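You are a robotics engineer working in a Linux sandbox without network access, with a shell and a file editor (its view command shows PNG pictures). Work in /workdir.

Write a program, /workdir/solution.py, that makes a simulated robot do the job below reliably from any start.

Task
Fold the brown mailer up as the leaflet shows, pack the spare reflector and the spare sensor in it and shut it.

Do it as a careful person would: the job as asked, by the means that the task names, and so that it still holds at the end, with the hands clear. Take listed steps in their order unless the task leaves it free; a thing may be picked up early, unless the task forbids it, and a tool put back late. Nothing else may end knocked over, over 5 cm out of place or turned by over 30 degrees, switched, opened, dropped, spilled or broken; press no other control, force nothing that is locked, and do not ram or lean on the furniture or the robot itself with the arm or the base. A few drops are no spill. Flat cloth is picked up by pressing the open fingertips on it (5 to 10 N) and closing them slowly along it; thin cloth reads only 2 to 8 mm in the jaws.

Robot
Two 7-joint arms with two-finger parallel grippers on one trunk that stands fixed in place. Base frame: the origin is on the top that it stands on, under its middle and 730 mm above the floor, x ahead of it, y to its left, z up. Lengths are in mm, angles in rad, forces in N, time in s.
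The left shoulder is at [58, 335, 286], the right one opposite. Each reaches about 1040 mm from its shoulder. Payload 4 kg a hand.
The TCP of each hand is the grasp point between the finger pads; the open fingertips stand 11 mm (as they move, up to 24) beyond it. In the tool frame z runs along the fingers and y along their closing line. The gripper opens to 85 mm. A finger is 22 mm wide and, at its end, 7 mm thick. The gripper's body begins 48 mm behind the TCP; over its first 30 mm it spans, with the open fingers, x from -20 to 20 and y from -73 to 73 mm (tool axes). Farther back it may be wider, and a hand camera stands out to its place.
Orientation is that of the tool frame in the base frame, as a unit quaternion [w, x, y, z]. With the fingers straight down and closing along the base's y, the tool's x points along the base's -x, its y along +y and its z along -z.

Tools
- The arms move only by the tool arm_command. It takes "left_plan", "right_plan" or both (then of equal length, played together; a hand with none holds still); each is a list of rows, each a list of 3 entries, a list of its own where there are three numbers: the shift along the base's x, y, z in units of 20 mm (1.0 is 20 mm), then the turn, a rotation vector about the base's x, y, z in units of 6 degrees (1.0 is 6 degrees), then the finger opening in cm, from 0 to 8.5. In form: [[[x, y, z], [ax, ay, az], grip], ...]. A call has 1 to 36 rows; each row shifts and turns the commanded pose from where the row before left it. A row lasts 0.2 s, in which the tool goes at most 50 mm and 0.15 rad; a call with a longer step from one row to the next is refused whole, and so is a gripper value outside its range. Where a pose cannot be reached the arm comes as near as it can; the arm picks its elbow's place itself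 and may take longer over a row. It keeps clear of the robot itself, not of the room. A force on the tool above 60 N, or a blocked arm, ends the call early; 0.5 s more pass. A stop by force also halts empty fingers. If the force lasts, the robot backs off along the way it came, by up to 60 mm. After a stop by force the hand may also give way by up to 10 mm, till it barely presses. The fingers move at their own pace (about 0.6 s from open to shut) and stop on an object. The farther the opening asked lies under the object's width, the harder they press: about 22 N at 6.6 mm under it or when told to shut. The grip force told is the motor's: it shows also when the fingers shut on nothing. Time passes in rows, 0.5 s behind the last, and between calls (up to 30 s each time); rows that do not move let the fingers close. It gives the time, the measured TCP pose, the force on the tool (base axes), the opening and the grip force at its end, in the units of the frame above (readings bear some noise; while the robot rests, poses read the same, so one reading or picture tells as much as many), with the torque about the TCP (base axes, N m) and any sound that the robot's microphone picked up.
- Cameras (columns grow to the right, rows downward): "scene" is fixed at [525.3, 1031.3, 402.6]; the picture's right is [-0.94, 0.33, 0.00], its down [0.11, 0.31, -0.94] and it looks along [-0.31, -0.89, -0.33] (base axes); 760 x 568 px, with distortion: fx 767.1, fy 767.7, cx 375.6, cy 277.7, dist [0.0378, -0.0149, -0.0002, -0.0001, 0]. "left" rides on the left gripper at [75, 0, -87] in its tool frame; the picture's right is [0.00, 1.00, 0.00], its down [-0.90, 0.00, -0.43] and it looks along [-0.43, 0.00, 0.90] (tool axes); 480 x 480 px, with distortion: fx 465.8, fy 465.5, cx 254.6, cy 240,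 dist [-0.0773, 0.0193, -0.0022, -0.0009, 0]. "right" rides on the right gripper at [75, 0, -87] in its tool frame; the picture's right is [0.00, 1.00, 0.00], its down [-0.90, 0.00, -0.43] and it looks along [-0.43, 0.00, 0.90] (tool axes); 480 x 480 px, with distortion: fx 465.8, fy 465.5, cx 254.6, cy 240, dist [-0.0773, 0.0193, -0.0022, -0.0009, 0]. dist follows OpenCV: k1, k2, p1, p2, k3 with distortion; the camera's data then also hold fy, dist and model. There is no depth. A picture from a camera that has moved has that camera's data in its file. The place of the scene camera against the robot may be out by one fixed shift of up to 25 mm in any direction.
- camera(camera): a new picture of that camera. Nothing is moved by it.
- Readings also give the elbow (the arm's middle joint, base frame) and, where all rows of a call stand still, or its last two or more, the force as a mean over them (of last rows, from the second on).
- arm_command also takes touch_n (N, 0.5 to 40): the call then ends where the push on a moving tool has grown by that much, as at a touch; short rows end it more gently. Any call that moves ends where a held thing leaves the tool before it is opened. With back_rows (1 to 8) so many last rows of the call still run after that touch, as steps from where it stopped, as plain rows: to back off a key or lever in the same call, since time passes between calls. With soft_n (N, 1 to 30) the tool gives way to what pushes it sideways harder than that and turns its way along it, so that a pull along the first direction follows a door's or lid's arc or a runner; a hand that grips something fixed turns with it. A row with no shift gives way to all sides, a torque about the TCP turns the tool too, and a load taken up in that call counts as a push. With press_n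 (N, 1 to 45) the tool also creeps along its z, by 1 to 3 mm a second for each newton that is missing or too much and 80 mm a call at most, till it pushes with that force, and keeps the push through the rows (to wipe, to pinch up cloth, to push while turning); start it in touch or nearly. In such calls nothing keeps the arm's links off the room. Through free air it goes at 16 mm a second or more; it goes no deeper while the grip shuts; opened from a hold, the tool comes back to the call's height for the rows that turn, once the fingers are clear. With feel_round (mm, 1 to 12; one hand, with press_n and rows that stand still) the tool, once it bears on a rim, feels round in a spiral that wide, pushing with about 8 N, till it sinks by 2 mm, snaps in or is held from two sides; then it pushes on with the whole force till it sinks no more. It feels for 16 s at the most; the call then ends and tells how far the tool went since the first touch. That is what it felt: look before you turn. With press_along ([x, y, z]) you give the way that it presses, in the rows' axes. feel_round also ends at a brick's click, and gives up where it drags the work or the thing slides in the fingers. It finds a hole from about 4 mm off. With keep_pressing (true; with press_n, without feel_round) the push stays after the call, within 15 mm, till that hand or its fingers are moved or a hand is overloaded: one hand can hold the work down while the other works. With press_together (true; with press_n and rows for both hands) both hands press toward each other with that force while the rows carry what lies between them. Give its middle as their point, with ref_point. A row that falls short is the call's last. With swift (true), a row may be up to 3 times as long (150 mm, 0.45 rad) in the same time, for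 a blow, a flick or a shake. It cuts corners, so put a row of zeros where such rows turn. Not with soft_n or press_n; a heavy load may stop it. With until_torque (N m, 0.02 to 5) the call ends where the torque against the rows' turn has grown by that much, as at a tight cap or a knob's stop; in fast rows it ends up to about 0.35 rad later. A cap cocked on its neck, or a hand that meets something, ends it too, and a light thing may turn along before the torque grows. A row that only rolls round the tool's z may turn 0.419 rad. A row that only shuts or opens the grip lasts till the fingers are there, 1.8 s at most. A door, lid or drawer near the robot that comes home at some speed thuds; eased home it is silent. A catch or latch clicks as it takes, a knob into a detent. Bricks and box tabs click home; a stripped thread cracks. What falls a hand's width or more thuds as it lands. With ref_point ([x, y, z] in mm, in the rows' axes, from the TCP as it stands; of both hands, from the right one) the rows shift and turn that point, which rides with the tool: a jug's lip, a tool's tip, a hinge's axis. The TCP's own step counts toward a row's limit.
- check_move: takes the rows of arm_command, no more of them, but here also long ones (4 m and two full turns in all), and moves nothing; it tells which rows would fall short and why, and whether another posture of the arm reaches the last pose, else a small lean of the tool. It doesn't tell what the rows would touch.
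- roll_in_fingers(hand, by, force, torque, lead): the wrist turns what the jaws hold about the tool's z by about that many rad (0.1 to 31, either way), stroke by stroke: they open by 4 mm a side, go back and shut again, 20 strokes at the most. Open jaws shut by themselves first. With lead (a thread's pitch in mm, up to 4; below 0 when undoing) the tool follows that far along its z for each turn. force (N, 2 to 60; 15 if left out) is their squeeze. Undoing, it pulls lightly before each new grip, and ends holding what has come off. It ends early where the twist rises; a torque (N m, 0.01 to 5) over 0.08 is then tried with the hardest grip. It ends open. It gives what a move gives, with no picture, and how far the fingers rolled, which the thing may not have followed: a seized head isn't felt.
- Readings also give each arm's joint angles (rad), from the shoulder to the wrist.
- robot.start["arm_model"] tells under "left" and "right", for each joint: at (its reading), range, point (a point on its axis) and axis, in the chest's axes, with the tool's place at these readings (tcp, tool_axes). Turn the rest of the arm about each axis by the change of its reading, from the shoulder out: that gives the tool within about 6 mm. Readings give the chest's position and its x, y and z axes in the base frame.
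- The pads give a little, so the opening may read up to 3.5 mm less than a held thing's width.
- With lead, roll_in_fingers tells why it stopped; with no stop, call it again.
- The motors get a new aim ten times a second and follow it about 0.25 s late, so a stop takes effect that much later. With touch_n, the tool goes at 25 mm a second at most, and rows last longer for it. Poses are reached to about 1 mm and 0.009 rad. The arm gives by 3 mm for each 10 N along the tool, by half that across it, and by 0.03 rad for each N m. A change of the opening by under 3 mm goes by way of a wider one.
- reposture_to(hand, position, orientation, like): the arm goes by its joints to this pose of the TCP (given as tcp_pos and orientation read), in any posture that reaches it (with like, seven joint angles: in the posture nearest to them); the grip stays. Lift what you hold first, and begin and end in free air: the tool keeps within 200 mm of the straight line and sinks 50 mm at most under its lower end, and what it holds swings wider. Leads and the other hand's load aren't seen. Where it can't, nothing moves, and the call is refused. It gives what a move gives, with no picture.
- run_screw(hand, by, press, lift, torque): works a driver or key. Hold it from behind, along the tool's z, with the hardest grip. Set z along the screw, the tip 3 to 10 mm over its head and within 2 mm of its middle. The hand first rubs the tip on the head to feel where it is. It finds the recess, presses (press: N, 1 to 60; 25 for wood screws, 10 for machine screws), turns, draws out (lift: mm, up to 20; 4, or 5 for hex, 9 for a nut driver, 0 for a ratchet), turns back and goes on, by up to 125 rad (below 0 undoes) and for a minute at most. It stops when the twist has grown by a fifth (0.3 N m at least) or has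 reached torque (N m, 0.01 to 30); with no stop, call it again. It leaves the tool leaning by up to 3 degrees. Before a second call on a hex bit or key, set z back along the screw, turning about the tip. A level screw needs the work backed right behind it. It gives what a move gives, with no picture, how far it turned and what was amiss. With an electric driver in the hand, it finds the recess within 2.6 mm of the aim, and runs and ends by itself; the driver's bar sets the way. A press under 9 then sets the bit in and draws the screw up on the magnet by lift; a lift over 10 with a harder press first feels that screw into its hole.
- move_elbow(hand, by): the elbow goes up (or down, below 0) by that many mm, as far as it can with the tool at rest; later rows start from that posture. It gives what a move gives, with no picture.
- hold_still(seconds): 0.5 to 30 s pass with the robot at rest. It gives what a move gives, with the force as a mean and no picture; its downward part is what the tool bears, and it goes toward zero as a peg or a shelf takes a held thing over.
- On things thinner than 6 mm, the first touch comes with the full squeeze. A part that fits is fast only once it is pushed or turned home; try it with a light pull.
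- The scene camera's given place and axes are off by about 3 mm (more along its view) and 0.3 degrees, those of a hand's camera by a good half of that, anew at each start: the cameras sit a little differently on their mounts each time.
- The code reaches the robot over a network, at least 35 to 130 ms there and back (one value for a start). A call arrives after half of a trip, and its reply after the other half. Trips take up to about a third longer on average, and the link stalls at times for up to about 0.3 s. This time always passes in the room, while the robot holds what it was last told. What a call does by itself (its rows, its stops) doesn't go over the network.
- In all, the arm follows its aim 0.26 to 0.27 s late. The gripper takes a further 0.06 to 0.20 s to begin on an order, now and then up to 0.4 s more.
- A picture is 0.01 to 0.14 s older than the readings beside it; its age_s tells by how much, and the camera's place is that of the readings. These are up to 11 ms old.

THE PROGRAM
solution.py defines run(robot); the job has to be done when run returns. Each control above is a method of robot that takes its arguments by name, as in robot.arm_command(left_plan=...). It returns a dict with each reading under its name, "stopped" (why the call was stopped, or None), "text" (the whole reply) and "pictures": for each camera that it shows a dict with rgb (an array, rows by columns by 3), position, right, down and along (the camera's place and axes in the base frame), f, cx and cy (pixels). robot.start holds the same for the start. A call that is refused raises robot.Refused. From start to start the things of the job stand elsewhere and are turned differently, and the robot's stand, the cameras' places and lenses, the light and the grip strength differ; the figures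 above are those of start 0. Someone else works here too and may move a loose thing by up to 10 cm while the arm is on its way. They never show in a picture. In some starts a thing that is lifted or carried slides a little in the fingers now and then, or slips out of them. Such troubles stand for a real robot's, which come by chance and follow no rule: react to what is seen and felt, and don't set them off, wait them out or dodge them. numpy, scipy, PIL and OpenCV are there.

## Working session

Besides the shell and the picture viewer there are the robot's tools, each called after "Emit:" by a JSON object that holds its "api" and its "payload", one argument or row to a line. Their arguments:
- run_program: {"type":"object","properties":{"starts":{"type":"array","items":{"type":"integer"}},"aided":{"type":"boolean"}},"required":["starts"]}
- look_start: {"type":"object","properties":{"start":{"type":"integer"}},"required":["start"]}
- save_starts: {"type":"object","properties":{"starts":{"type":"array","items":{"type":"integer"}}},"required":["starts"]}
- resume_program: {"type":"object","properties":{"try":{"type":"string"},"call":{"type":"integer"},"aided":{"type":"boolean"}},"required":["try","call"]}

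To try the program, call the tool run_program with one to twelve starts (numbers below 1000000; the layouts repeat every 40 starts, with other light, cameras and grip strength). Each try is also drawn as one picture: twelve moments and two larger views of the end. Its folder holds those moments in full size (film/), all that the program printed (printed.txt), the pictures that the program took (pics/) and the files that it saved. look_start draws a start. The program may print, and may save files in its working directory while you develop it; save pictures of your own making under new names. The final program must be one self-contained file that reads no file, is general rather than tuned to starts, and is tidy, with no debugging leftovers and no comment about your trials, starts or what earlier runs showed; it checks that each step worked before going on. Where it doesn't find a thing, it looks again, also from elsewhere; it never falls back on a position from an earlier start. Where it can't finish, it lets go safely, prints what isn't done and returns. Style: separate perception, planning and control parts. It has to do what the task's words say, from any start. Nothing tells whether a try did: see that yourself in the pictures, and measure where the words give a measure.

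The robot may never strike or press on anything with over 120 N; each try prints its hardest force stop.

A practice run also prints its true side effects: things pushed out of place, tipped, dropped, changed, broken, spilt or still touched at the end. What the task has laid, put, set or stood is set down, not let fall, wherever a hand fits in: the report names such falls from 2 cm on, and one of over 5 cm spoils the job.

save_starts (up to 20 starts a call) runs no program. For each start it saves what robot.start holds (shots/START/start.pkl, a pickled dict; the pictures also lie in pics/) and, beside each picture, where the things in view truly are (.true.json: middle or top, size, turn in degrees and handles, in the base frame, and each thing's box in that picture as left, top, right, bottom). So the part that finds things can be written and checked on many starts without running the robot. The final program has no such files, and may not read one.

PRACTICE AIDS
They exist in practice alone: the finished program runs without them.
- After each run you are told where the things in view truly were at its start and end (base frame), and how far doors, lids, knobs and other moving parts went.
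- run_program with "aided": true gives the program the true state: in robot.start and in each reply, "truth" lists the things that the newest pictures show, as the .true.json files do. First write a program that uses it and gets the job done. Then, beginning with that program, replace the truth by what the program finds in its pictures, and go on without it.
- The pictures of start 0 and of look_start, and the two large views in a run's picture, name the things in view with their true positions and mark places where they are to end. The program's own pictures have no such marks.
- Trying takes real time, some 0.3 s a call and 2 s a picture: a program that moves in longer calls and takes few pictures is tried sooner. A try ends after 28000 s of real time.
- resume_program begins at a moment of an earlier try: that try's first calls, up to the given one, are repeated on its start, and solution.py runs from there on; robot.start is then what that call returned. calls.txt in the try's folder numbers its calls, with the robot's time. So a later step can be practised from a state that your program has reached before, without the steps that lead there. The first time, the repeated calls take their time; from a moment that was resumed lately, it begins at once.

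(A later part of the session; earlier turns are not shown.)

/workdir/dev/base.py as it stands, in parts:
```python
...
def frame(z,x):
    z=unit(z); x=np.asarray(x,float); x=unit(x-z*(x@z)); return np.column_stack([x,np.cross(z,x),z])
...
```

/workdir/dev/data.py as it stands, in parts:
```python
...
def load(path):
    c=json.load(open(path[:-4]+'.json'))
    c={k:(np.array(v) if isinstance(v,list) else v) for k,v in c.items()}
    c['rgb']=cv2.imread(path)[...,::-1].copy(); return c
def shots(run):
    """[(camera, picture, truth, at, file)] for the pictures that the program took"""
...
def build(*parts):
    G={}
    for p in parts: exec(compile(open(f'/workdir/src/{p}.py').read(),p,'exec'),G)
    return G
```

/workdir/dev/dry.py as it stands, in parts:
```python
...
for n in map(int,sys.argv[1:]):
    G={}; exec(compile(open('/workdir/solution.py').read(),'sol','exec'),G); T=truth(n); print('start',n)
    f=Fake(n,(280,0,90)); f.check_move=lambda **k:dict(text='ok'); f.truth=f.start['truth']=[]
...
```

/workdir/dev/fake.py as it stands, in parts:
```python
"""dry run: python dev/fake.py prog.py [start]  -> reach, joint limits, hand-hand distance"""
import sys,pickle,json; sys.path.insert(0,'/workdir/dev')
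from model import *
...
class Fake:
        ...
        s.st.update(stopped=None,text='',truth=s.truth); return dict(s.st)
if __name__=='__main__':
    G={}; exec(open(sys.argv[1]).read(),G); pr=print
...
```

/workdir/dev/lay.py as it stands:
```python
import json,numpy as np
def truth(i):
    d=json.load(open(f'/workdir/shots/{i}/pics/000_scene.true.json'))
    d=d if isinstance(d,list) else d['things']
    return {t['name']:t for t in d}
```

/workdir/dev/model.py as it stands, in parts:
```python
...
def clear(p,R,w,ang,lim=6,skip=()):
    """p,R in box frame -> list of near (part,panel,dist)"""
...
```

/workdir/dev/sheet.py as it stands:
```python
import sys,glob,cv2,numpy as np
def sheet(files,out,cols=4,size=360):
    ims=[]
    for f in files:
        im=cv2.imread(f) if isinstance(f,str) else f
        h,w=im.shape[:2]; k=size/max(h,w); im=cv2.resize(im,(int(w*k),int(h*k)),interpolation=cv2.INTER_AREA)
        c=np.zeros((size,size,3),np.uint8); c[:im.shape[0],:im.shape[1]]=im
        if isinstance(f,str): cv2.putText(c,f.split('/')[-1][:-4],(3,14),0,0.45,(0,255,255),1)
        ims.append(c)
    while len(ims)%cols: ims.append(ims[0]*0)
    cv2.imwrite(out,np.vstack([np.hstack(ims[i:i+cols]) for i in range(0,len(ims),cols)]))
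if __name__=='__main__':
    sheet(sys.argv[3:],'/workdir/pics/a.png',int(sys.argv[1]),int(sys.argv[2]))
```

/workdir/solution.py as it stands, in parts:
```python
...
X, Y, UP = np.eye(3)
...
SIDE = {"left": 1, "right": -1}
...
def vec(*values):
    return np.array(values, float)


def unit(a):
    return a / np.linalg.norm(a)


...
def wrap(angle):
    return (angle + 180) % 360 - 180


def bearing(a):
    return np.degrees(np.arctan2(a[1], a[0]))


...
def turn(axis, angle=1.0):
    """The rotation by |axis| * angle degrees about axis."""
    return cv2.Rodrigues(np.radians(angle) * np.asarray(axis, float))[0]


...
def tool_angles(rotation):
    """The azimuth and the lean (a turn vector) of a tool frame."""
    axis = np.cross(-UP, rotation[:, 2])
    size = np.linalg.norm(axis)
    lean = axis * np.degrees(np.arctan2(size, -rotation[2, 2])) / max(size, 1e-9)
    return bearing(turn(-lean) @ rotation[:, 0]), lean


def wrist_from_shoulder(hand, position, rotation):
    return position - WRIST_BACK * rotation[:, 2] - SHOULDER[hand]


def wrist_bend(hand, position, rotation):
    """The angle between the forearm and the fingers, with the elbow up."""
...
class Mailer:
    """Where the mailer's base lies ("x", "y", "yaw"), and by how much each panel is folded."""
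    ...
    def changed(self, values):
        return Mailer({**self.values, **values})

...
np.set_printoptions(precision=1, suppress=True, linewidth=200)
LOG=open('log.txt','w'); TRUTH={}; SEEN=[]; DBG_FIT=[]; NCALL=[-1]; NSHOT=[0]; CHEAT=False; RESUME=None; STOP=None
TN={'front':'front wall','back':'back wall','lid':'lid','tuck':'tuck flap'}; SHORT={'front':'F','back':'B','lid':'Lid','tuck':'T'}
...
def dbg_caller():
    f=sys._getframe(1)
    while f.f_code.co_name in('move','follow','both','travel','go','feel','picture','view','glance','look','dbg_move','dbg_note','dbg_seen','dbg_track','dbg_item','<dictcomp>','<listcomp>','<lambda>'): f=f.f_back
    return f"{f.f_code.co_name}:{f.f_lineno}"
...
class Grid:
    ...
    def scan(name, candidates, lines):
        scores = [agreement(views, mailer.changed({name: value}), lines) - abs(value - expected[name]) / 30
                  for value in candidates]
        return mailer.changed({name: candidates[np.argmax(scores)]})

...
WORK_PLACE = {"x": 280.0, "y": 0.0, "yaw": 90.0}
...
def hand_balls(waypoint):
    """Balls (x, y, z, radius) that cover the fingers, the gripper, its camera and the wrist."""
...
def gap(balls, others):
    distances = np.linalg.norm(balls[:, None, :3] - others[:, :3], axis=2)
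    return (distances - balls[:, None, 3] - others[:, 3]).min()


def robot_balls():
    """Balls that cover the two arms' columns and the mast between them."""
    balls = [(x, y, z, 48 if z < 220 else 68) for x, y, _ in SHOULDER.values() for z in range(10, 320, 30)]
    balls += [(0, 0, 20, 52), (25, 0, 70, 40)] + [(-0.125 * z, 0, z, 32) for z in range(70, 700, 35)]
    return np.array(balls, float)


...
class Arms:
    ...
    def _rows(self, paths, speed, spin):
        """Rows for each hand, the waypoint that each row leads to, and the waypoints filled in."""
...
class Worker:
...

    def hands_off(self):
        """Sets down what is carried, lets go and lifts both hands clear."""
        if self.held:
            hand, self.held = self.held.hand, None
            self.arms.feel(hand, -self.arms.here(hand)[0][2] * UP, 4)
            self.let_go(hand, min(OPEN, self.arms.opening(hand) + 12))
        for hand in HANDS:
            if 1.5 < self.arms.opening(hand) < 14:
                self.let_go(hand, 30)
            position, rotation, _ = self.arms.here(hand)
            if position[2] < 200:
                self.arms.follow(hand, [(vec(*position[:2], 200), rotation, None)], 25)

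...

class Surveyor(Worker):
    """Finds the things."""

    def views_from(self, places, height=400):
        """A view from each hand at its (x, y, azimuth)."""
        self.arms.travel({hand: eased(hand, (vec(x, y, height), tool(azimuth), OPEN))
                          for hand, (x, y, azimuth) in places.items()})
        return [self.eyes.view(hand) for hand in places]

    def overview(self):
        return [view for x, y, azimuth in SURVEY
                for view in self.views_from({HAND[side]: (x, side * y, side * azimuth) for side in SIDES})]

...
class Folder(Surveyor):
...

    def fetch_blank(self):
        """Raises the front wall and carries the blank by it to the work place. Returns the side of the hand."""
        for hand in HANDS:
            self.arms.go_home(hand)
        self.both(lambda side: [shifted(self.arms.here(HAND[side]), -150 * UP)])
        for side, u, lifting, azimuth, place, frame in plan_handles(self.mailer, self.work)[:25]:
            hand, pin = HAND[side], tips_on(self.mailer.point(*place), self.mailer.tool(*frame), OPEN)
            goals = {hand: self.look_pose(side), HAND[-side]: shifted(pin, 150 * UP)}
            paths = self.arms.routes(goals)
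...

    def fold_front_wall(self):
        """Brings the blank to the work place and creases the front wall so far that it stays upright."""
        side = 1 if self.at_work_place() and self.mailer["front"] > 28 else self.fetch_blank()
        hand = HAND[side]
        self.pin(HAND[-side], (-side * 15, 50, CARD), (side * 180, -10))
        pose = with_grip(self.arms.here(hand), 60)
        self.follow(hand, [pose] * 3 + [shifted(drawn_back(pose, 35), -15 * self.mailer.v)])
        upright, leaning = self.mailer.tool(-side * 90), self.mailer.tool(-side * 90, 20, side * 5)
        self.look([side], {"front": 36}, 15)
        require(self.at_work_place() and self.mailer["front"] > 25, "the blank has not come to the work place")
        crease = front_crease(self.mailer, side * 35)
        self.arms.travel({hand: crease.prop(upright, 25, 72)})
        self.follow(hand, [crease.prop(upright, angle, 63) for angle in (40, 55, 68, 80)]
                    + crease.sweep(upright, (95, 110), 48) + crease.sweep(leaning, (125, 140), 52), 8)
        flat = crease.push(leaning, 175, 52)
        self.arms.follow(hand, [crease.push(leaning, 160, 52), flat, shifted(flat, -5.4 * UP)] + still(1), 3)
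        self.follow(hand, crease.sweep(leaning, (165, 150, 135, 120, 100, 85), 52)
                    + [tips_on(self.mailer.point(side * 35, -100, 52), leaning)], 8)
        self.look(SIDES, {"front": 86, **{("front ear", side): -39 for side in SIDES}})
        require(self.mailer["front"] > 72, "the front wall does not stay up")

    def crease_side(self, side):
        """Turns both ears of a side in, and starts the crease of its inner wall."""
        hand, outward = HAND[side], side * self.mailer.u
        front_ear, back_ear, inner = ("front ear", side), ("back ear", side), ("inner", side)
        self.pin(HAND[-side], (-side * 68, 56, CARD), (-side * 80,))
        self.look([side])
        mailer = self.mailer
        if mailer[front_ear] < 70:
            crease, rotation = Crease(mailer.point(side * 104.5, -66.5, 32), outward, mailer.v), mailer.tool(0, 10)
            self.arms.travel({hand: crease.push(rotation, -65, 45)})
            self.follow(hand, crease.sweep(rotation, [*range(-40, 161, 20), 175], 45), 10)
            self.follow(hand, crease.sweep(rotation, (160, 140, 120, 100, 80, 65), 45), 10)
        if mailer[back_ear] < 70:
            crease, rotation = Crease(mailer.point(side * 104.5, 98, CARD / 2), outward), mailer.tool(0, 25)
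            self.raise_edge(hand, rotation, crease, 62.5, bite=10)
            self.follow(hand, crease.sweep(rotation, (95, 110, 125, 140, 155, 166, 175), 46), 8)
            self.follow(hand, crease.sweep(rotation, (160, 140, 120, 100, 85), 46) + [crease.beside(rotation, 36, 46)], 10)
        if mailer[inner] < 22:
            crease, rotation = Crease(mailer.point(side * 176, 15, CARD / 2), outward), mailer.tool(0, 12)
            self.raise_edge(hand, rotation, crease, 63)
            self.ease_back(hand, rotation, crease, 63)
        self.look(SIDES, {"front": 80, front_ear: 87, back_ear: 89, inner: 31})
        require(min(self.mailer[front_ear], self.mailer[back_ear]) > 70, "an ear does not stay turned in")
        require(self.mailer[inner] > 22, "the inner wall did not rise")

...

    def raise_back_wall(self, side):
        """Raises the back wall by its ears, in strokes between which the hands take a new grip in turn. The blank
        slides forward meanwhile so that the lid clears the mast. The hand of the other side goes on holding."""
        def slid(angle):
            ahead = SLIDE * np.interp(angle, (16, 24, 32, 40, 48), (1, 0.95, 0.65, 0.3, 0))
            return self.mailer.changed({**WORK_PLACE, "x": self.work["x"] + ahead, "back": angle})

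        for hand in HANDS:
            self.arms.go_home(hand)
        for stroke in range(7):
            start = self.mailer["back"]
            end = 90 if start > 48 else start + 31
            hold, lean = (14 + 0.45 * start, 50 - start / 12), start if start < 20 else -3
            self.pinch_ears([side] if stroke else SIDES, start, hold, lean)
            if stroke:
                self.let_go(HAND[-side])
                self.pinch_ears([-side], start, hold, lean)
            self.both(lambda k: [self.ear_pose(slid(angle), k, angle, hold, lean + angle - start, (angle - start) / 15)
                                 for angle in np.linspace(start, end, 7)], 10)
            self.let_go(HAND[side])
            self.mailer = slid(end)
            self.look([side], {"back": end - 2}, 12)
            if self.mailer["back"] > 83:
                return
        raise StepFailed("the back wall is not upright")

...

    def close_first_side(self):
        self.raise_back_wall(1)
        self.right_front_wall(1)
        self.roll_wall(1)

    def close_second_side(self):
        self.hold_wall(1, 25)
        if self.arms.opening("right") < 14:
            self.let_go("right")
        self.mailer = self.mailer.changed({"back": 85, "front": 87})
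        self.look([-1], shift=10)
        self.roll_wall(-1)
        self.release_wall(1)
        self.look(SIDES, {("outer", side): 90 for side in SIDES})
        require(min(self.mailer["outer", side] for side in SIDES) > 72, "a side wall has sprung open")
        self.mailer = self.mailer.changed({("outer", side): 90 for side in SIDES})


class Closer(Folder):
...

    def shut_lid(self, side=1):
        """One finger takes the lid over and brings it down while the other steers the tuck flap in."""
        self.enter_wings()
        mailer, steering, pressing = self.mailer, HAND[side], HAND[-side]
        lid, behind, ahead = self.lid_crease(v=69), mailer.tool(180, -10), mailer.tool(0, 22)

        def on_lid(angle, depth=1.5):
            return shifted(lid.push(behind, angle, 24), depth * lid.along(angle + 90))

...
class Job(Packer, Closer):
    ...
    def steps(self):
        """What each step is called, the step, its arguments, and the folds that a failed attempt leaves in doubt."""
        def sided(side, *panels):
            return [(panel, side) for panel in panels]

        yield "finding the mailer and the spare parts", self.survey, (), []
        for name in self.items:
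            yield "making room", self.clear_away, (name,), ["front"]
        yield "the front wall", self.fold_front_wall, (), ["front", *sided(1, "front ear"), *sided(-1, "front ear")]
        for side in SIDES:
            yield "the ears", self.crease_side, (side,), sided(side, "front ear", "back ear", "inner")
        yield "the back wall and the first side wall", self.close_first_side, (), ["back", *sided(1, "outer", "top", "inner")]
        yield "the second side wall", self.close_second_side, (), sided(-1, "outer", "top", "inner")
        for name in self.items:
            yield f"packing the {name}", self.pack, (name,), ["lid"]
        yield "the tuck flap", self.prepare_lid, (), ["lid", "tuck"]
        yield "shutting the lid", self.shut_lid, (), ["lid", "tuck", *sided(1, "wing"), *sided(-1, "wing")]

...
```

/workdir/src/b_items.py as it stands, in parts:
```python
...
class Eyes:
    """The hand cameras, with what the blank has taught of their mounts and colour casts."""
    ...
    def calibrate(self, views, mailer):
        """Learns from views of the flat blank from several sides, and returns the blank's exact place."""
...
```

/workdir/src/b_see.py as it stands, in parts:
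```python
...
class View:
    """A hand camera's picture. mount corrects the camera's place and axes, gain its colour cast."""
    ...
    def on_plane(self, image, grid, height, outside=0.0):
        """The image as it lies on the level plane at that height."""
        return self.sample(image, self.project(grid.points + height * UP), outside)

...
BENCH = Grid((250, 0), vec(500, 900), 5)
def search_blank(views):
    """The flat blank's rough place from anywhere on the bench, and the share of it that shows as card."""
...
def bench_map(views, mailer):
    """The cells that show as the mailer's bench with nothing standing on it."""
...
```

```bash
cd /workdir && cat > dev/record.py <<'E'
"""records the hand waypoints of a dry run (start 14) per function, in the base frame with the mailer at the work place"""
import sys,pickle; sys.path.insert(0,'/workdir/dev')
from fake import Fake
from lay import truth
from data import true_values
import numpy as np
n=14
G={}; exec(compile(open('/workdir/solution.py').read(),'sol','exec'),G); T=truth(n)
f=Fake(n,(280,0,90)); f.check_move=lambda **k:dict(text='ok'); f.truth=f.start['truth']=[]
def survey(s):
    s.overview(); s.mailer=G['Mailer'](dict(x=280,y=20,yaw=90)); P=G['BENCH'].points; s.bench=(P[...,0]<400)&(P[...,0]>-60); s.items={}
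def glance(s,sides,doubts=None,shift=0): s.mailer=s.mailer.changed(doubts or {})
G['Surveyor'].survey=survey; G['Worker'].glance=glance; G['Eyes'].view=lambda s,h:None
G['require']=lambda c,t:None
G['Folder'].seat_wall0=G['Folder'].seat_wall; G['Folder'].seat_wall=lambda s,h,w:s.seat_wall0(h,w) or True
REC=[]; mv=G['Arms'].move
def move(s,paths,*a,**k):
    fr=sys._getframe(1); names=[]; job=None
    while fr: 
        names.append((fr.f_code.co_name,fr.f_lineno)); o=fr.f_locals.get('self')
        if hasattr(o,'items') and hasattr(o,'work'): job=o
        fr=fr.f_back
    _,_,filled=s._rows(paths,45,8); nn=[a for a,b in names]
    if 'go_home' not in nn and job and job.mailer:
        chain=[(a,b) for a,b in names if a not in('move','follow','both','go','travel','attempt','run','<module>','<lambda>')][::-1]
        for h,p in filled.items():
            for w in (p[-1:] if 'travel' in nn else p): REC.append(dict(hand=h,w=w,chain=chain,mailer=dict(job.mailer.values)))
    return mv(s,paths,*a,**k)
G['Arms'].move=move
import io,contextlib
with contextlib.redirect_stdout(io.StringIO()): G['run'](f)
pickle.dump(REC,open('/workdir/dev/rec.pkl','wb')); print(len(REC))
E
python3 dev/record.py; rm -f step*.pkl
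cat > dev/scan.py <<'E'
import sys,pickle; import numpy as np
G={}; exec(compile(open('/workdir/solution.py').read().replace("open('log.txt','w')","None"),'sol','exec'),G); globals().update(G)
REC=pickle.load(open('/workdir/dev/rec.pkl','rb'))
EAS={3:((496,413),-88),9:((473,209),-82)}
WALL=640
def easel_gap(balls,n):
    c,yaw=EAS[n]; L=(balls[:,:3]-vec(*c,0))@turn(UP,yaw)   # x along width (toward -y), y away
    a=L[:,1]+96.5; z=L[:,2]; s=unit(vec(190,265)); t=np.clip(a*s[0]+z*s[1],0,326)
    d=np.hypot(a-t*s[0],z-t*s[1]); d=np.where((a*s[1]-z*s[0]>0)&(z<265)&(a>0),0,d)
    return np.hypot(d,np.maximum(abs(L[:,0])-210,0))-balls[:,3]
W0=Mailer(WORK_PLACE); FIX=robot_balls()
def phase(r):
    c=[a for a,b in r['chain']]
    if 'look' in c or 'hands_off' in c: return None
    if c[0]=='fold_front_wall': return 'fetch' if 'fetch_blank' in c else 'front'
    if c[0]=='crease_side':
        s=SIDE[r['hand']]*(-1 if 'pin' in c else 1); return 'crease%+d'%s
    if c[0]=='close_first_side': return 'back' if 'raise_back_wall' in c else 'roll+'
    return {'close_second_side':'roll-','prepare_lid':'tuck','shut_lid':'lid'}.get(c[0])
PH={}
for r in REC:
    p=phase(r)
    if p: r['balls']=hand_balls(r['w']); PH.setdefault(p,[]).append(r)
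def check(p,n,x,y,yaw,verbose=False):
    W=Mailer(dict(x=x,y=y,yaw=yaw)); R=W.frame@W0.frame.T; t=W.origin-R@W0.origin; out={}
    for r in PH[p]:
        pos,rot=R@r['w'][0]+t,R@r['w'][1]; h=r['hand']; w=wrist_from_shoulder(h,pos,rot); d=np.linalg.norm(w)
        b=r['balls'].copy(); b[:,:3]=b[:,:3]@R.T+t
        v=dict(near=255-d,far=d-720,easel=8-easel_gap(b,n).min(),wall=(b[:,0]+b[:,3]).max()-WALL+10,robot=8-gap(b,FIX),
               twist=abs(wrap(tool_angles(rot)[0]-bearing(w)))-170,bend=wrist_bend(h,pos,rot)-114)
        for k,e in v.items():
            if e>0: key=(k,h[0],'/'.join(f'{a}' for a,b in r['chain'][1:])+':%d'%r['chain'][-1][1]) if verbose else k; out[key]=max(out.get(key,0),round(e))
    return out
if __name__=='__main__' or True:
    if len(sys.argv)>2:
        n,x,y,yaw=map(int,sys.argv[1:5])
        for p in sys.argv[5:] or PH: print(p,check(p,n,x,y,yaw,True))
    elif len(sys.argv)==2:
        n=int(sys.argv[1])
        for p in PH:
            if p in('fetch','back'): continue
            PH[p]=PH[p][::2]; print(p)
            for yaw in (80,90,100):
                print(' yaw',yaw)
                for y in (-300,-260,-220,-180,-140,-100):
                    print('  y',y,' '.join('%3d:%-14s'%(x,','.join(f'{k[0]}{e}' for k,e in check(p,n,x,y,yaw).items()) or 'OK') for x in (250,280,310,340,370,400)))
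E
time python3 dev/scan.py 9 > /tmp/scan9.txt; grep -v "^  y" /tmp/scan9.txt | head -0; awk '/^[a-z]/{print} /yaw 90/{c=7} c&&c--' /tmp/scan9.txt
```

```text
639
front
 yaw 90
  y -300 250:n159,r35       280:n132,r6,t3,f3  310:n104,t4,f21    340:n75,t5,f39     370:n46,t6,f58     400:n16,t6,f78,w20
  y -260 250:n146,r23       280:n121           310:n95            340:n67,f9         370:n39,f29        400:n11,f49,w20   
  y -220 250:n121,r1        280:n100           310:n77            340:n52            370:n26            400:f21,w20       
  y -180 250:n90            280:n73            310:n53            340:n30            370:n6             400:w20           
  y -140 250:n56            280:n42            310:n24            340:n4             370:OK             400:w20           
  y -100 250:n20            280:n8             310:OK             340:OK             370:e0             400:e9,w20        
crease+1
 yaw 90
  y -300 250:n108           280:n81            310:n52            340:n23            370:OK             400:f14,w8        
  y -260 250:n113           280:n85            310:n56            340:n26            370:e15            400:w8,e30        
  y -220 250:n107           280:n80            310:n51            340:n23            370:e20            400:w8,e30        
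  y -180 250:n91            280:n66            310:n40            340:n12,e12        370:e24            400:e30,w8        
  y -140 250:n68            280:n46,e8         310:n21,e30        340:e30            370:e36            400:e48,w8        
  y -100 250:n40,e0         280:n20,e24        310:e30            340:e36            370:e40            400:e52,w8        
crease-1
 yaw 90
  y -300 250:n17            280:OK             310:OK             340:OK             370:OK             400:w8            
  y -260 250:n19            280:OK             310:OK             340:OK             370:OK             400:w8            
  y -220 250:n14            280:OK             310:OK             340:OK             370:OK             400:w8            
  y -180 250:n21            280:OK             310:OK             340:OK             370:OK             400:w8            
  y -140 250:n21            280:OK             310:OK             340:OK             370:OK             400:w8            
  y -100 250:n16            280:OK             310:OK             340:OK             370:OK             400:w8            
roll+
 yaw 90
  y -300 250:OK             280:OK             310:f14            340:f32            370:f52            400:f72,w21       
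  y -260 250:OK             280:OK             310:OK             340:f2             370:f23,e2         400:f43,w21,e13   
  y -220 250:OK             280:OK             310:OK             340:OK             370:e9             400:f16,w21,e30   
  y -180 250:OK             280:OK             310:OK             340:OK             370:e14            400:w21,e30       
  y -140 250:OK             280:OK             310:OK             340:OK             370:e18            400:w21,e30       
  y -100 250:OK             280:OK             310:e7             340:e12            370:e23            400:e30,w21       
roll-
 yaw 90
  y -300 250:OK             280:OK             310:OK             340:OK             370:OK             400:OK            
  y -260 250:n7             280:OK             310:OK             340:OK             370:OK             400:OK            
  y -220 250:n9             280:OK             310:OK             340:OK             370:OK             400:OK            
  y -180 250:n5             280:OK             310:OK             340:OK             370:OK             400:OK            
  y -140 250:OK             280:OK             310:OK             340:OK             370:OK             400:OK            
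  y -100 250:OK             280:OK             310:OK             340:OK             370:e4             400:e28           
tuck
 yaw 90
  y -300 250:t2,b14,f37     280:b16,f57,w18    310:f77,b17,w48    340:f98,b19,w78    370:f119,b20,w108  400:f142,b21,w138 
  y -260 250:t1,b11,f7      280:b18,f27,w18    310:b19,f49,w48    340:f70,b20,w78    370:f93,w108,b22   400:f115,b23,w138 
  y -220 250:t0,b6          280:b12,w18        310:b21,f21,w48    340:b22,f44,w78    370:w108,b24,f67   400:f90,w138,b25  
  y -180 250:b3             280:b8,w18         310:b14,w48        340:b24,f19,w78    370:w108,b26,f42   400:w138,b27,f67  
  y -140 250:b1             280:w18,b5         310:b11,w48        340:b17,w78        370:w108,b28,f19   400:w138,b29,f44  
  y -100 250:OK             280:w18,b3         310:b8,w48         340:b13,w78        370:w108,b20,e1    400:w138,b31,f23,e26
lid
 yaw 90
  y -300 250:f60,b16,w63,n113,r64 280:f82,b18,w93,n93,r34 310:f105,w123,b19,n70,r5 340:f128,w153,b20,n45,t0 370:f151,b21,w183,n19,t2 400:f175,b27,w213,t3
  y -260 250:b18,f34,w63,n99,r46 280:f56,w93,b19,n81,r22 310:f80,w123,b21,n59 340:f103,w153,b22,n36 370:f127,w183,b23,n11 400:f152,b26,w213 
  y -220 250:w63,b14,n78,r13,f8 280:w93,b21,f32,n61,e17 310:w123,f56,b22,n42,e22 340:f80,w153,b24,n20,e18 370:f105,w183,b25,e14 400:f130,w213,b26,e23
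  y -180 250:n50,r7,w63,b8,e7 280:w93,b17,n36,f8,e30 310:w123,b24,f33,n19,e36 340:w153,b25,f58,e36 370:f83,w183,b26,e47 400:f109,w213,b27,e47
  y -140 250:n19,r8,e20,w63,b5 280:e30,w93,b11,n7 310:w123,e36,b22,f12 340:e36,w153,b27,f37 370:w183,b28,f64,e51 400:f90,w213,b29,e52
  y -100 250:n21,e42,w63,b2 280:n0,e43,w93,b8  310:e43,w123,b15   340:e44,w153,b29,f19 370:e52,w183,b30,f45 400:e52,w213,b31,f72
real	0m7.487s
user	0m7.599s
sys	0m0.068s
```

```bash
cd /workdir && for p in "250 -150 90" "230 -160 90" "250 -160 80" "260 -160 70"; do echo "== $p"; python3 dev/scan.py 9 $p; done; grep -n "def shut_lid" solution.py; python3 - <<'E'
import pickle,numpy as np,sys
sys.argv=['x']; exec(open('/workdir/dev/scan.py').read())
for p in('tuck','lid'):
  last=None
  for r in PH[p]:
    b=r['balls']; k=(b[:,0]+b[:,3]).argmax(); e=b[k,0]+b[k,3]-280
    if e>300: print(p,r['hand'],r['chain'][-1],r['w'][0],'ext',round(e),b[k])
E
```

```text
== 250 -150 90
fetch {('near', 'r', 'fetch_blank:1465'): 11, ('robot', 'r', 'fetch_blank:1465'): 7}
front {('near', 'r', 'pin:1191'): 65, ('near', 'r', 'pin:1192'): 68}
crease+1 {('near', 'r', 'pin:1191'): 75, ('near', 'r', 'pin:1192'): 78}
crease-1 {('near', 'r', 'raise_edge:1418'): 21, ('near', 'r', 'raise_edge:1419'): 21, ('near', 'r', 'raise_edge:1420'): 20, ('near', 'r', 'raise_edge:1422'): 21, ('near', 'r', 'raise_edge:1424'): 21, ('near', 'r', ':1507'): 4, ('near', 'r', ':1508'): 9}
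back {('near', 'r', 'raise_back_wall/pinch_ears:1526'): 76, ('near', 'r', 'raise_back_wall/pinch_ears:1527'): 102, ('near', 'r', 'raise_back_wall:1548'): 88}
roll+ {}
roll- {}
tuck {('bend', 'l', 'crease_tuck:1656'): 3}
lid {('robot', 'r', 'enter_wings:1672'): 7, ('near', 'r', 'enter_wings:1673'): 18, ('robot', 'r', 'enter_wings:1673'): 9, ('easel', 'l', 'enter_wings:1678'): 5, ('wall', 'l', 'enter_wings:1678'): 23, ('wall', 'r', 'enter_wings:1678'): 23, ('wall', 'r', 'leave_wing:1682'): 63, ('wall', 'r', 'leave_wing:1683'): 58, ('near', 'r', ':1700'): 18, ('near', 'r', ':1701'): 22, ('easel', 'l', 'leave_wing:1682'): 12, ('wall', 'l', 'leave_wing:1682'): 63, ('bend', 'l', 'leave_wing:1682'): 6, ('easel', 'l', 'leave_wing:1683'): 34, ('wall', 'l', 'leave_wing:1683'): 58, ('near', 'r', ':1707'): 26, ('near', 'r', ':1709'): 27, ('near', 'r', ':1712'): 24, ('robot', 'r', ':1712'): 40}
== 230 -160 90
fetch {('near', 'r', 'fetch_blank:1465'): 25, ('robot', 'r', 'fetch_blank:1465'): 29}
front {('near', 'r', 'pin:1191'): 82, ('near', 'r', 'pin:1192'): 86}
crease+1 {('near', 'r', 'pin:1191'): 95, ('near', 'r', 'pin:1192'): 100}
crease-1 {('near', 'r', 'raise_edge:1418'): 40, ('near', 'r', 'raise_edge:1419'): 41, ('near', 'r', 'raise_edge:1420'): 40, ('near', 'r', 'raise_edge:1422'): 40, ('near', 'r', 'raise_edge:1424'): 41, ('near', 'r', ':1507'): 25, ('near', 'r', ':1508'): 30, ('near', 'r', 'ease_back:1427'): 12}
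back {('near', 'r', 'raise_back_wall/pinch_ears:1526'): 92, ('robot', 'r', 'raise_back_wall/pinch_ears:1526'): 11, ('near', 'r', 'raise_back_wall/pinch_ears:1527'): 121, ('robot', 'r', 'raise_back_wall/pinch_ears:1527'): 9, ('near', 'r', 'raise_back_wall:1548'): 107}
roll+ {}
roll- {('near', 'r', 'roll_wall/bend_wall_over:1566'): 2, ('near', 'r', 'roll_wall/seat_wall:1581'): 4, ('near', 'r', 'roll_wall/seat_wall:1582'): 5, ('near', 'r', 'roll_wall/seat_wall:1584'): 5, ('near', 'r', 'roll_wall/seat_wall:1587'): 13, ('near', 'r', 'roll_wall/seat_wall:1588'): 18, ('near', 'r', 'roll_wall/seat_wall:1591'): 9}
tuck {('twist', 'l', 'crease_tuck:1650'): 2, ('twist', 'l', 'crease_tuck:1651'): 1, ('bend', 'l', 'crease_tuck:1656'): 1}
lid {('robot', 'r', 'enter_wings:1672'): 25, ('near', 'r', 'enter_wings:1673'): 27, ('robot', 'r', 'enter_wings:1673'): 30, ('robot', 'r', 'enter_wings:1676'): 1, ('wall', 'l', 'enter_wings:1678'): 3, ('wall', 'r', 'enter_wings:1678'): 3, ('wall', 'r', 'leave_wing:1682'): 43, ('wall', 'r', 'leave_wing:1683'): 38, ('near', 'r', ':1700'): 31, ('near', 'r', ':1701'): 35, ('wall', 'l', 'leave_wing:1682'): 43, ('easel', 'l', 'leave_wing:1682'): 3, ('bend', 'l', 'leave_wing:1682'): 3, ('easel', 'l', 'leave_wing:1683'): 16, ('wall', 'l', 'leave_wing:1683'): 38, ('near', 'r', ':1707'): 41, ('near', 'r', ':1709'): 42, ('near', 'r', ':1712'): 32, ('robot', 'r', ':1712'): 60}
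== 250 -160 80
fetch {('near', 'r', 'fetch_blank:1465'): 23, ('robot', 'r', 'fetch_blank:1465'): 25}
front {('near', 'r', 'pin:1191'): 58, ('near', 'r', 'pin:1192'): 61}
crease+1 {('near', 'r', 'pin:1191'): 82, ('near', 'r', 'pin:1192'): 86}
crease-1 {('near', 'r', 'raise_edge:1418'): 52, ('near', 'r', 'raise_edge:1419'): 53, ('near', 'r', 'raise_edge:1420'): 49, ('near', 'r', 'raise_edge:1422'): 53, ('near', 'r', 'raise_edge:1424'): 51, ('near', 'r', ':1507'): 27, ('near', 'r', ':1508'): 35, ('near', 'r', 'ease_back:1427'): 32}
back {('near', 'r', 'raise_back_wall/pinch_ears:1526'): 83, ('near', 'r', 'raise_back_wall/pinch_ears:1527'): 111, ('near', 'r', 'raise_back_wall:1548'): 99}
roll+ {}
roll- {('near', 'r', 'roll_wall/bend_wall_over:1565'): 20, ('near', 'r', 'roll_wall/bend_wall_over:1566'): 21, ('near', 'r', 'roll_wall/bend_wall_over:1574'): 1, ('near', 'r', 'roll_wall/seat_wall:1581'): 5, ('near', 'r', 'roll_wall/seat_wall:1582'): 6, ('near', 'r', 'roll_wall/seat_wall:1584'): 6, ('near', 'r', 'roll_wall/seat_wall:1587'): 13, ('near', 'r', 'roll_wall/seat_wall:1588'): 18, ('near', 'r', 'roll_wall/seat_wall:1591'): 9}
tuck {('bend', 'l', 'crease_tuck:1654'): 4, ('bend', 'l', 'crease_tuck:1656'): 16}
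lid {('near', 'r', 'enter_wings:1672'): 4, ('robot', 'r', 'enter_wings:1672'): 37, ('near', 'r', 'enter_wings:1673'): 44, ('robot', 'r', 'enter_wings:1673'): 35, ('near', 'r', 'enter_wings:1676'): 11, ('robot', 'r', 'enter_wings:1676'): 14, ('wall', 'l', 'enter_wings:1678'): 33, ('bend', 'l', 'enter_wings:1678'): 14, ('wall', 'r', 'enter_wings:1678'): 2, ('wall', 'r', 'leave_wing:1682'): 40, ('wall', 'r', 'leave_wing:1683'): 30, ('near', 'r', ':1700'): 9, ('near', 'r', ':1701'): 14, ('wall', 'l', 'leave_wing:1682'): 74, ('bend', 'l', 'leave_wing:1682'): 28, ('far', 'l', 'leave_wing:1682'): 21, ('far', 'l', 'leave_wing:1683'): 1, ('wall', 'l', 'leave_wing:1683'): 75, ('bend', 'l', 'leave_wing:1683'): 14, ('easel', 'l', 'leave_wing:1683'): 24, ('near', 'r', ':1707'): 19, ('near', 'r', ':1709'): 21, ('near', 'r', ':1712'): 28, ('robot', 'r', ':1712'): 51}
== 260 -160 70
fetch {('near', 'r', 'fetch_blank:1465'): 24, ('robot', 'r', 'fetch_blank:1465'): 18}
front {('near', 'r', 'pin:1191'): 36, ('near', 'r', 'pin:1192'): 39}
crease+1 {('near', 'r', 'pin:1191'): 73, ('near', 'r', 'pin:1192'): 77}
crease-1 {('near', 'r', ':1502'): 8, ('near', 'r', ':1503'): 8, ('near', 'r', 'raise_edge:1418'): 74, ('robot', 'r', 'raise_edge:1418'): 8, ('near', 'r', 'raise_edge:1419'): 75, ('robot', 'r', 'raise_edge:1419'): 9, ('near', 'r', 'raise_edge:1420'): 69, ('near', 'r', 'raise_edge:1422'): 77, ('robot', 'r', 'raise_edge:1422'): 15, ('near', 'r', 'raise_edge:1424'): 72, ('robot', 'r', 'raise_edge:1424'): 1, ('near', 'r', ':1507'): 38, ('near', 'r', ':1508'): 50, ('near', 'r', 'ease_back:1427'): 64}
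back {('near', 'r', 'raise_back_wall/pinch_ears:1526'): 76, ('near', 'r', 'raise_back_wall/pinch_ears:1527'): 102, ('near', 'r', 'raise_back_wall:1548'): 93}
roll+ {}
roll- {('near', 'r', 'roll_wall/bend_wall_over:1565'): 52, ('near', 'r', 'roll_wall/bend_wall_over:1566'): 51, ('near', 'r', 'roll_wall/bend_wall_over:1568'): 14, ('near', 'r', 'roll_wall/bend_wall_over:1569'): 15, ('near', 'r', 'roll_wall/bend_wall_over:1571'): 3, ('near', 'r', 'roll_wall/bend_wall_over:1572'): 16, ('near', 'r', 'roll_wall/bend_wall_over:1574'): 21, ('near', 'r', 'roll_wall/seat_wall:1581'): 17, ('near', 'r', 'roll_wall/seat_wall:1582'): 18, ('near', 'r', 'roll_wall/seat_wall:1583'): 9, ('near', 'r', 'roll_wall/seat_wall:1584'): 18, ('near', 'r', 'roll_wall/seat_wall:1587'): 21, ('near', 'r', 'roll_wall/seat_wall:1588'): 26, ('near', 'r', 'roll_wall/seat_wall:1591'): 16}
tuck {('bend', 'l', 'crease_tuck:1654'): 14, ('bend', 'l', 'crease_tuck:1656'): 34, ('far', 'l', 'crease_tuck:1656'): 34, ('wall', 'l', 'crease_tuck:1656'): 3}
lid {('near', 'r', 'enter_wings:1672'): 23, ('robot', 'r', 'enter_wings:1672'): 42, ('near', 'r', 'enter_wings:1673'): 64, ('robot', 'r', 'enter_wings:1673'): 45, ('near', 'r', 'enter_wings:1676'): 34, ('robot', 'r', 'enter_wings:1676'): 28, ('bend', 'l', 'enter_wings:1677'): 6, ('far', 'l', 'enter_wings:1678'): 40, ('wall', 'l', 'enter_wings:1678'): 42, ('bend', 'l', 'enter_wings:1678'): 31, ('wall', 'r', 'leave_wing:1682'): 16, ('wall', 'r', 'leave_wing:1683'): 0, ('far', 'l', 'leave_wing:1682'): 71, ('wall', 'l', 'leave_wing:1682'): 82, ('bend', 'l', 'leave_wing:1682'): 33, ('far', 'l', 'leave_wing:1683'): 55, ('wall', 'l', 'leave_wing:1683'): 89, ('bend', 'l', 'leave_wing:1683'): 28, ('near', 'r', ':1709'): 1, ('near', 'r', ':1712'): 23, ('robot', 'r', ':1712'):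 31}
1686:    def shut_lid(self, side=1):
tuck left ('crease_tuck', 1656) [239.4  55.  212.1] ext 314 [550.   55.  337.6  44. ]
tuck left ('crease_tuck', 1656) [293.4  55.  210.2] ext 368 [604.   55.  335.7  44. ]
tuck left ('crease_tuck', 1656) [272.3  55.  219.9] ext 326 [562.4  55.  387.4  44. ]
tuck left ('crease_tuck', 1656) [270.9  55.  219.1] ext 325 [561.1  55.  386.6  44. ]
tuck left ('crease_tuck', 1656) [270.9  55.  219.1] ext 325 [561.1  55.  386.6  44. ]
tuck left ('crease_tuck', 1656) [270.9  55.  219.1] ext 325 [561.1  55.  386.6  44. ]
tuck left ('crease_tuck', 1656) [320.3  55.  247.6] ext 374 [610.4  55.  415.1  44. ]
lid left ('enter_wings', 1677) [310.4  92.1 125.1] ext 338 [574.1  82.1 331.6  44. ]
lid right ('enter_wings', 1677) [310.4 -92.1 125.1] ext 338 [574.1 -82.1 331.6  44. ]
lid left ('enter_wings', 1678) [319.6  93.9 107.3] ext 379 [615.3  87.9 264.7  44. ]
lid left ('enter_wings', 1678) [324.5  93.9  92.1] ext 403 [639.2  87.9 206.8  44. ]
lid left ('enter_wings', 1678) [324.5  93.9  92.1] ext 403 [639.2  87.9 206.8  44. ]
lid right ('enter_wings', 1678) [319.6 -93.9 107.3] ext 379 [615.3 -87.9 264.7  44. ]
lid right ('enter_wings', 1678) [324.5 -93.9  92.1] ext 403 [639.2 -87.9 206.8  44. ]
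lid right ('enter_wings', 1678) [324.5 -93.9  92.1] ext 403 [639.2 -87.9 206.8  44. ]
lid right ('leave_wing', 1682) [324.6 -96.5  92. ] ext 403 [639.4 -96.5 206.6  44. ]
lid right ('leave_wing', 1682) [324.6 -96.5  92. ] ext 403 [639.4 -96.5 206.6  44. ]
lid right ('leave_wing', 1682) [324.6 -96.5  92. ] ext 403 [639.4 -96.5 206.6  44. ]
lid right ('leave_wing', 1682) [324.6 -96.5  92. ] ext 403 [639.4 -96.5 206.6  44. ]
lid right ('leave_wing', 1682) [364.  -96.5 106.4] ext 443 [678.8 -96.5 221.   44. ]
lid right ('leave_wing', 1683) [ 400. -130.  135.] ext 438 [ 674.4 -130.   327.1   44. ]
lid right ('leave_wing', 1683) [ 405. -190.  165.] ext 406 [ 641.9 -190.   401.9   44. ]
lid left ('leave_wing', 1682) [324.6  96.5  92. ] ext 403 [639.4  96.5 206.6  44. ]
lid left ('leave_wing', 1682) [324.6  96.5  92. ] ext 403 [639.4  96.5 206.6  44. ]
lid left ('leave_wing', 1682) [324.6  96.5  92. ] ext 403 [639.4  96.5 206.6  44. ]
lid left ('leave_wing', 1682) [324.6  96.5  92. ] ext 403 [639.4  96.5 206.6  44. ]
lid left ('leave_wing', 1682) [364.   96.5 106.4] ext 443 [678.8  96.5 221.   44. ]
lid left ('leave_wing', 1683) [400. 130. 135.] ext 438 [674.4 130.  327.1  44. ]
lid left ('leave_wing', 1683) [405. 190. 165.] ext 406 [641.9 190.  401.9  44. ]
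```

```bash
cd /workdir && cat >> dev/scan.py <<'E'
def mirror(p):
    out=[]
    S=np.diag([1.,-1,1])
    for r in PH[p]:
        pos,rot,o=r['w']; w=(S@pos,S@rot@S,o); out.append(dict(r,hand={'left':'right','right':'left'}[r['hand']],w=w,balls=hand_balls(w)))
    PH[p+'M']=out
for p in ('front','tuck','lid','fetch','back','roll+','roll-'): mirror(p)
def sub(name,p,test): PH[name]=[r for r in PH[p] if test(r)]
E
python3 - <<'E'
import sys
sys.argv=['x']; exec(open('/workdir/dev/scan.py').read())
for x,y in ((380,-280),(385,-290),(375,-270)):
    print('==',x,y)
    for p in ('frontM','crease+1','crease-1','roll+','roll-','roll+M','roll-M'): print(p,check(p,9,x,y,90,True))
sub('wings','lidM',lambda r:r['chain'][-1][1]<1678 and any(a=='enter_wings' for a,b in r['chain']) and (len(r['chain'])>1 and r['chain'][1][1]<=1676))
sub('shut','lidM',lambda r:not(any(a=='enter_wings' for a,b in r['chain']) and r['chain'][1][1]<=1677))
for p in ('tuck','tuckM','wings'):
    print(p)
    for y in (-220,-180,-140,-100,-60,-20): print('  y',y,' '.join('%3d:%-14s'%(x,','.join(f'{k[0]}{e}' for k,e in check(p,9,x,y,90).items()) or 'OK') for x in (220,235,250,265,280,295)))
p='shut'
for y in (-200,-180,-160,-140,-120): print('  y',y,' '.join('%3d:%-14s'%(x,','.join(f'{k[0]}{e}' for k,e in check(p,9,x,y,90).items()) or 'OK') for x in (150,165,180,195,210)))
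print(check('shut',9,180,-150,90,True))
E
```

```text
== 380 -280
frontM {('wall', 'r', ':1477'): 23, ('wall', 'r', ':1487'): 17}
crease+1 {('easel', 'l', 'raise_edge:1418'): 3, ('easel', 'l', 'raise_edge:1419'): 5, ('easel', 'l', 'raise_edge:1422'): 12, ('easel', 'l', 'ease_back:1427'): 2}
crease-1 {}
roll+ {('far', 'l', 'right_front_wall:1560'): 43, ('wall', 'l', 'right_front_wall:1560'): 0, ('far', 'l', 'right_front_wall:1561'): 44, ('wall', 'l', 'right_front_wall:1561'): 1, ('easel', 'l', 'roll_wall/bend_wall_over:1565'): 6}
roll- {}
roll+M {('wall', 'r', 'right_front_wall:1560'): 0, ('wall', 'r', 'right_front_wall:1561'): 1}
roll-M {('easel', 'l', 'roll_wall/bend_wall_over:1565'): 6}
== 385 -290
frontM {('wall', 'r', ':1477'): 28, ('wall', 'r', ':1487'): 22}
crease+1 {('easel', 'l', 'raise_edge:1422'): 4}
crease-1 {}
roll+ {('far', 'l', 'right_front_wall:1560'): 54, ('wall', 'l', 'right_front_wall:1560'): 5, ('far', 'l', 'right_front_wall:1561'): 54, ('wall', 'l', 'right_front_wall:1561'): 6}
roll- {}
roll+M {('wall', 'r', 'right_front_wall:1560'): 5, ('wall', 'r', 'right_front_wall:1561'): 6}
roll-M {}
== 375 -270
frontM {('wall', 'r', ':1477'): 18, ('wall', 'r', ':1487'): 12}
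crease+1 {('easel', 'l', 'raise_edge:1418'): 9, ('easel', 'l', 'raise_edge:1419'): 13, ('easel', 'l', 'raise_edge:1422'): 16, ('easel', 'l', 'raise_edge:1424'): 3, ('easel', 'l', 'ease_back:1427'): 8}
crease-1 {}
roll+ {('far', 'l', 'right_front_wall:1560'): 32, ('far', 'l', 'right_front_wall:1561'): 33, ('easel', 'l', 'roll_wall/bend_wall_over:1565'): 11}
roll- {}
roll+M {}
roll-M {('easel', 'l', 'roll_wall/bend_wall_over:1565'): 11}
tuck
  y -220 220:t4,b4          235:t2,b6          250:t1,b9          265:b13,w9,f3      280:b18,w24,f13    295:b21,f24,w39   
  y -180 220:t3,b1          235:t2,b3          250:b5             265:w9,b8          280:b11,w24        295:b14,w39       
  y -140 220:t3             235:t1,b0          250:b3             265:w9,b5          280:w24,b7         295:b10,w39       
  y -100 220:t2             235:OK             250:b1             265:w9,b3          280:w24,b5         295:w39,b7        
  y -60 220:t1             235:OK             250:OK             265:w9,b1          280:e7,w24,b3      295:e18,w39,b5    
  y -20 220:OK             235:OK             250:OK             265:e0,w9          280:e12,w24,b2     295:e24,w39,b4    
tuckM
  y -220 220:r35            235:r30            250:r22            265:r12,w9         280:r1,w24         295:w39           
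  y -180 220:r23            235:r10            250:OK             265:w9             280:w24            295:w39           
  y -140 220:r7             235:OK             250:OK             265:w9             280:w24            295:w39,b0        
  y -100 220:OK             235:OK             250:OK             265:w9             280:w24            295:w39,b1        
  y -60 220:OK             235:OK             250:OK             265:w9             280:w24            295:w39,b2        
  y -20 220:OK             235:OK             250:OK             265:w9             280:w24,b0         295:w39,b3        
wings
  y -220 220:r18,n5         235:r6             250:OK             265:OK             280:OK             295:OK            
  y -180 220:r35,n25        235:r21,n17        250:r7,n7          265:OK             280:OK             295:OK            
  y -140 220:n40,r37        235:r22,n30        250:r8,n21         265:n10            280:OK             295:OK            
  y -100 220:n47,r21        235:n38,r9         250:n28            265:n17            280:n6             295:OK            
  y -60 220:n47,r17        235:n38,r2         250:n28            265:n17            280:n6             295:OK            
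  y -20 220:n40,r4         235:n30            250:n21            265:n10            280:OK             295:OK            
  y -200 150:r13,n1         165:r10            180:r4             195:w8,r2          210:w23,b2,r2     
  y -180 150:r6             165:OK             180:OK             195:w8             210:w23,b1        
  y -160 150:r13            165:r0             180:OK             195:w8             210:w23,e1        
  y -140 150:r21            165:r7             180:OK             195:e2,w8          210:e13,w23       
  y -120 150:e17,r21        165:e19,r7         180:e19            195:e21,w8         210:e20,w23       
{}
```

```bash
cd /workdir && cat dev/data.py dev/t_plan.py | head -90
```

```text
import json,glob,os,cv2,numpy as np,pickle
def load(path):
    c=json.load(open(path[:-4]+'.json'))
    c={k:(np.array(v) if isinstance(v,list) else v) for k,v in c.items()}
    c['rgb']=cv2.imread(path)[...,::-1].copy(); return c
def shots(run):
    """[(camera, picture, truth, at, file)] for the pictures that the program took"""
    F=sorted([f for f in glob.glob(f'/workdir/runs/{run}/pics/*.png') if not os.path.basename(f).startswith('000_')],key=lambda f:int(os.path.basename(f).split('_')[0]))
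    J=[json.loads(l) for l in open(f'/workdir/runs/{run}/shots.jsonl')]
    if J and 'opening' not in J[0]:
        import re
        g={'l':85,'r':85}; G={}
        for l in open(f'/workdir/runs/{run}/log.txt'):
            if l[0]=='#':
                for h,x in re.findall(r' ([lr]) [-\d,]+ (?:[eF][-\d,]+ )*g(\d+)',l): g[h]=int(x)
                G[int(l[1:].split()[0])]=dict(g)
        for j in J: j['opening']=G[max(k for k in G if k<j['call'])][j['camera'][0]]
    F=F[len(F)-len(J):] if len(F)>len(J) else F
    return [(j['camera'],load(f),j['truth'],j,f) for f,j in zip(F,J)]
TN={'front':'front wall','back':'back wall','lid':'lid','tuck':'tuck flap'}
for s,n in((1,'right'),(-1,'left')):
    for a,b in(('front ear','front ear'),('back ear','back ear'),('outer','outer wall'),('top','wall top'),('inner','inner wall'),('wing','lid wing')): TN[a,s]=n+' '+b
def true_values(T):
    t=T['brown mailer']; v=dict(x=t['centre'][0],y=t['centre'][1],yaw=t['yaw'])
    for k,n in TN.items():
        if 'brown mailer '+n in T: v[k]=T['brown mailer '+n]['now']
    return v
def build(*parts):
    G={}
    for p in parts: exec(compile(open(f'/workdir/src/{p}.py').read(),p,'exec'),G)
    return G
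import sys,time; sys.path.insert(0,'dev')
from data import *
from lay import truth
G=build('a_head','a_model','dbg','b_see','b_items','c_plan'); globals().update(G)
W=Mailer(WORK_PLACE)
for i in [int(a) for a in sys.argv[1:]] or range(40):
    T=truth(i); m=Mailer(true_values(T)); t=time.time(); H=plan_handles(m,W)
    print(f"{i} ({m['x']:.0f},{m['y']:.0f},{m['yaw']:.0f}) {len(H)} {H[0] if H else None} {time.time()-t:.1f}".replace(', ',','))
```

```bash
cd /workdir && cat > dev/t_bench.py <<'E'
import sys,time; sys.path.insert(0,'dev')
from data import *
from sheet import sheet
G=build('a_head','a_model','dbg','b_see','b_items','c_plan'); globals().update(G)
ims=[]
for run in sys.argv[1:]:
    S=shots(run)[:6]; V=[View(c,p,j['opening']) for c,p,T,j,f in S]
    m,share=search_blank(V); m=Eyes(None).calibrate(V,m); B=bench_map(V,m)
    rgb=sum(np.nan_to_num(v.on_plane(v.rgb*v.clear[...,None],BENCH,0)) for v in V); n=sum(v.on_plane(v.clear,BENCH,0) for v in V)
    im=(rgb/np.maximum(n,1e-3)[...,None]).clip(0,255).astype(np.uint8)[...,::-1].copy()
    im=cv2.resize(im,None,fx=2,fy=2); cs,_=cv2.findContours(cv2.resize(B.astype(np.uint8),None,fx=2,fy=2,interpolation=0),cv2.RETR_LIST,cv2.CHAIN_APPROX_NONE)
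    cv2.drawContours(im,cs,-1,(0,0,255),1)
    for x in range(0,800,100): cv2.line(im,(int((x+250)/2.5),0),(int((x+250)/2.5),12),(0,255,255))
    for y in range(-800,900,100): cv2.line(im,(0,int((y+900)/2.5)),(12 if y else 30,int((y+900)/2.5)),(0,255,255))
    ims.append(im[::-1])
    xs=BENCH.points[...,0]; print(run,m['x'],m['y'],m['yaw'],[ (y,int(xs[r][B[r]].max()) if B[r].any() else None) for y in range(-700,600,100) for r in [(y+900)//5]])
cv2.imwrite('pics/a.png',np.hstack(ims))
E
python3 dev/t_bench.py 040_start3 040_start9 069_start45 069_start29
```

```text
Traceback (most recent call last):
  File "/workdir/dev/t_bench.py", line 7, in <module>
    S=shots(run)[:6]; V=[View(c,p,j['opening']) for c,p,T,j,f in S]
      ~~~~~^^^^^
  File "/workdir/dev/data.py", line 17, in shots
    for j in J: j['opening']=G[max(k for k in G if k<j['call'])][j['camera'][0]]
                               ~~~^^^^^^^^^^^^^^^^^^^^^^^^^^^^^
  File "/workdir/dev/data.py", line 17, in <genexpr>
    for j in J: j['opening']=G[max(k for k in G if k<j['call'])][j['camera'][0]]
                                                     ~^^^^^^^^
KeyError: 'call'
```

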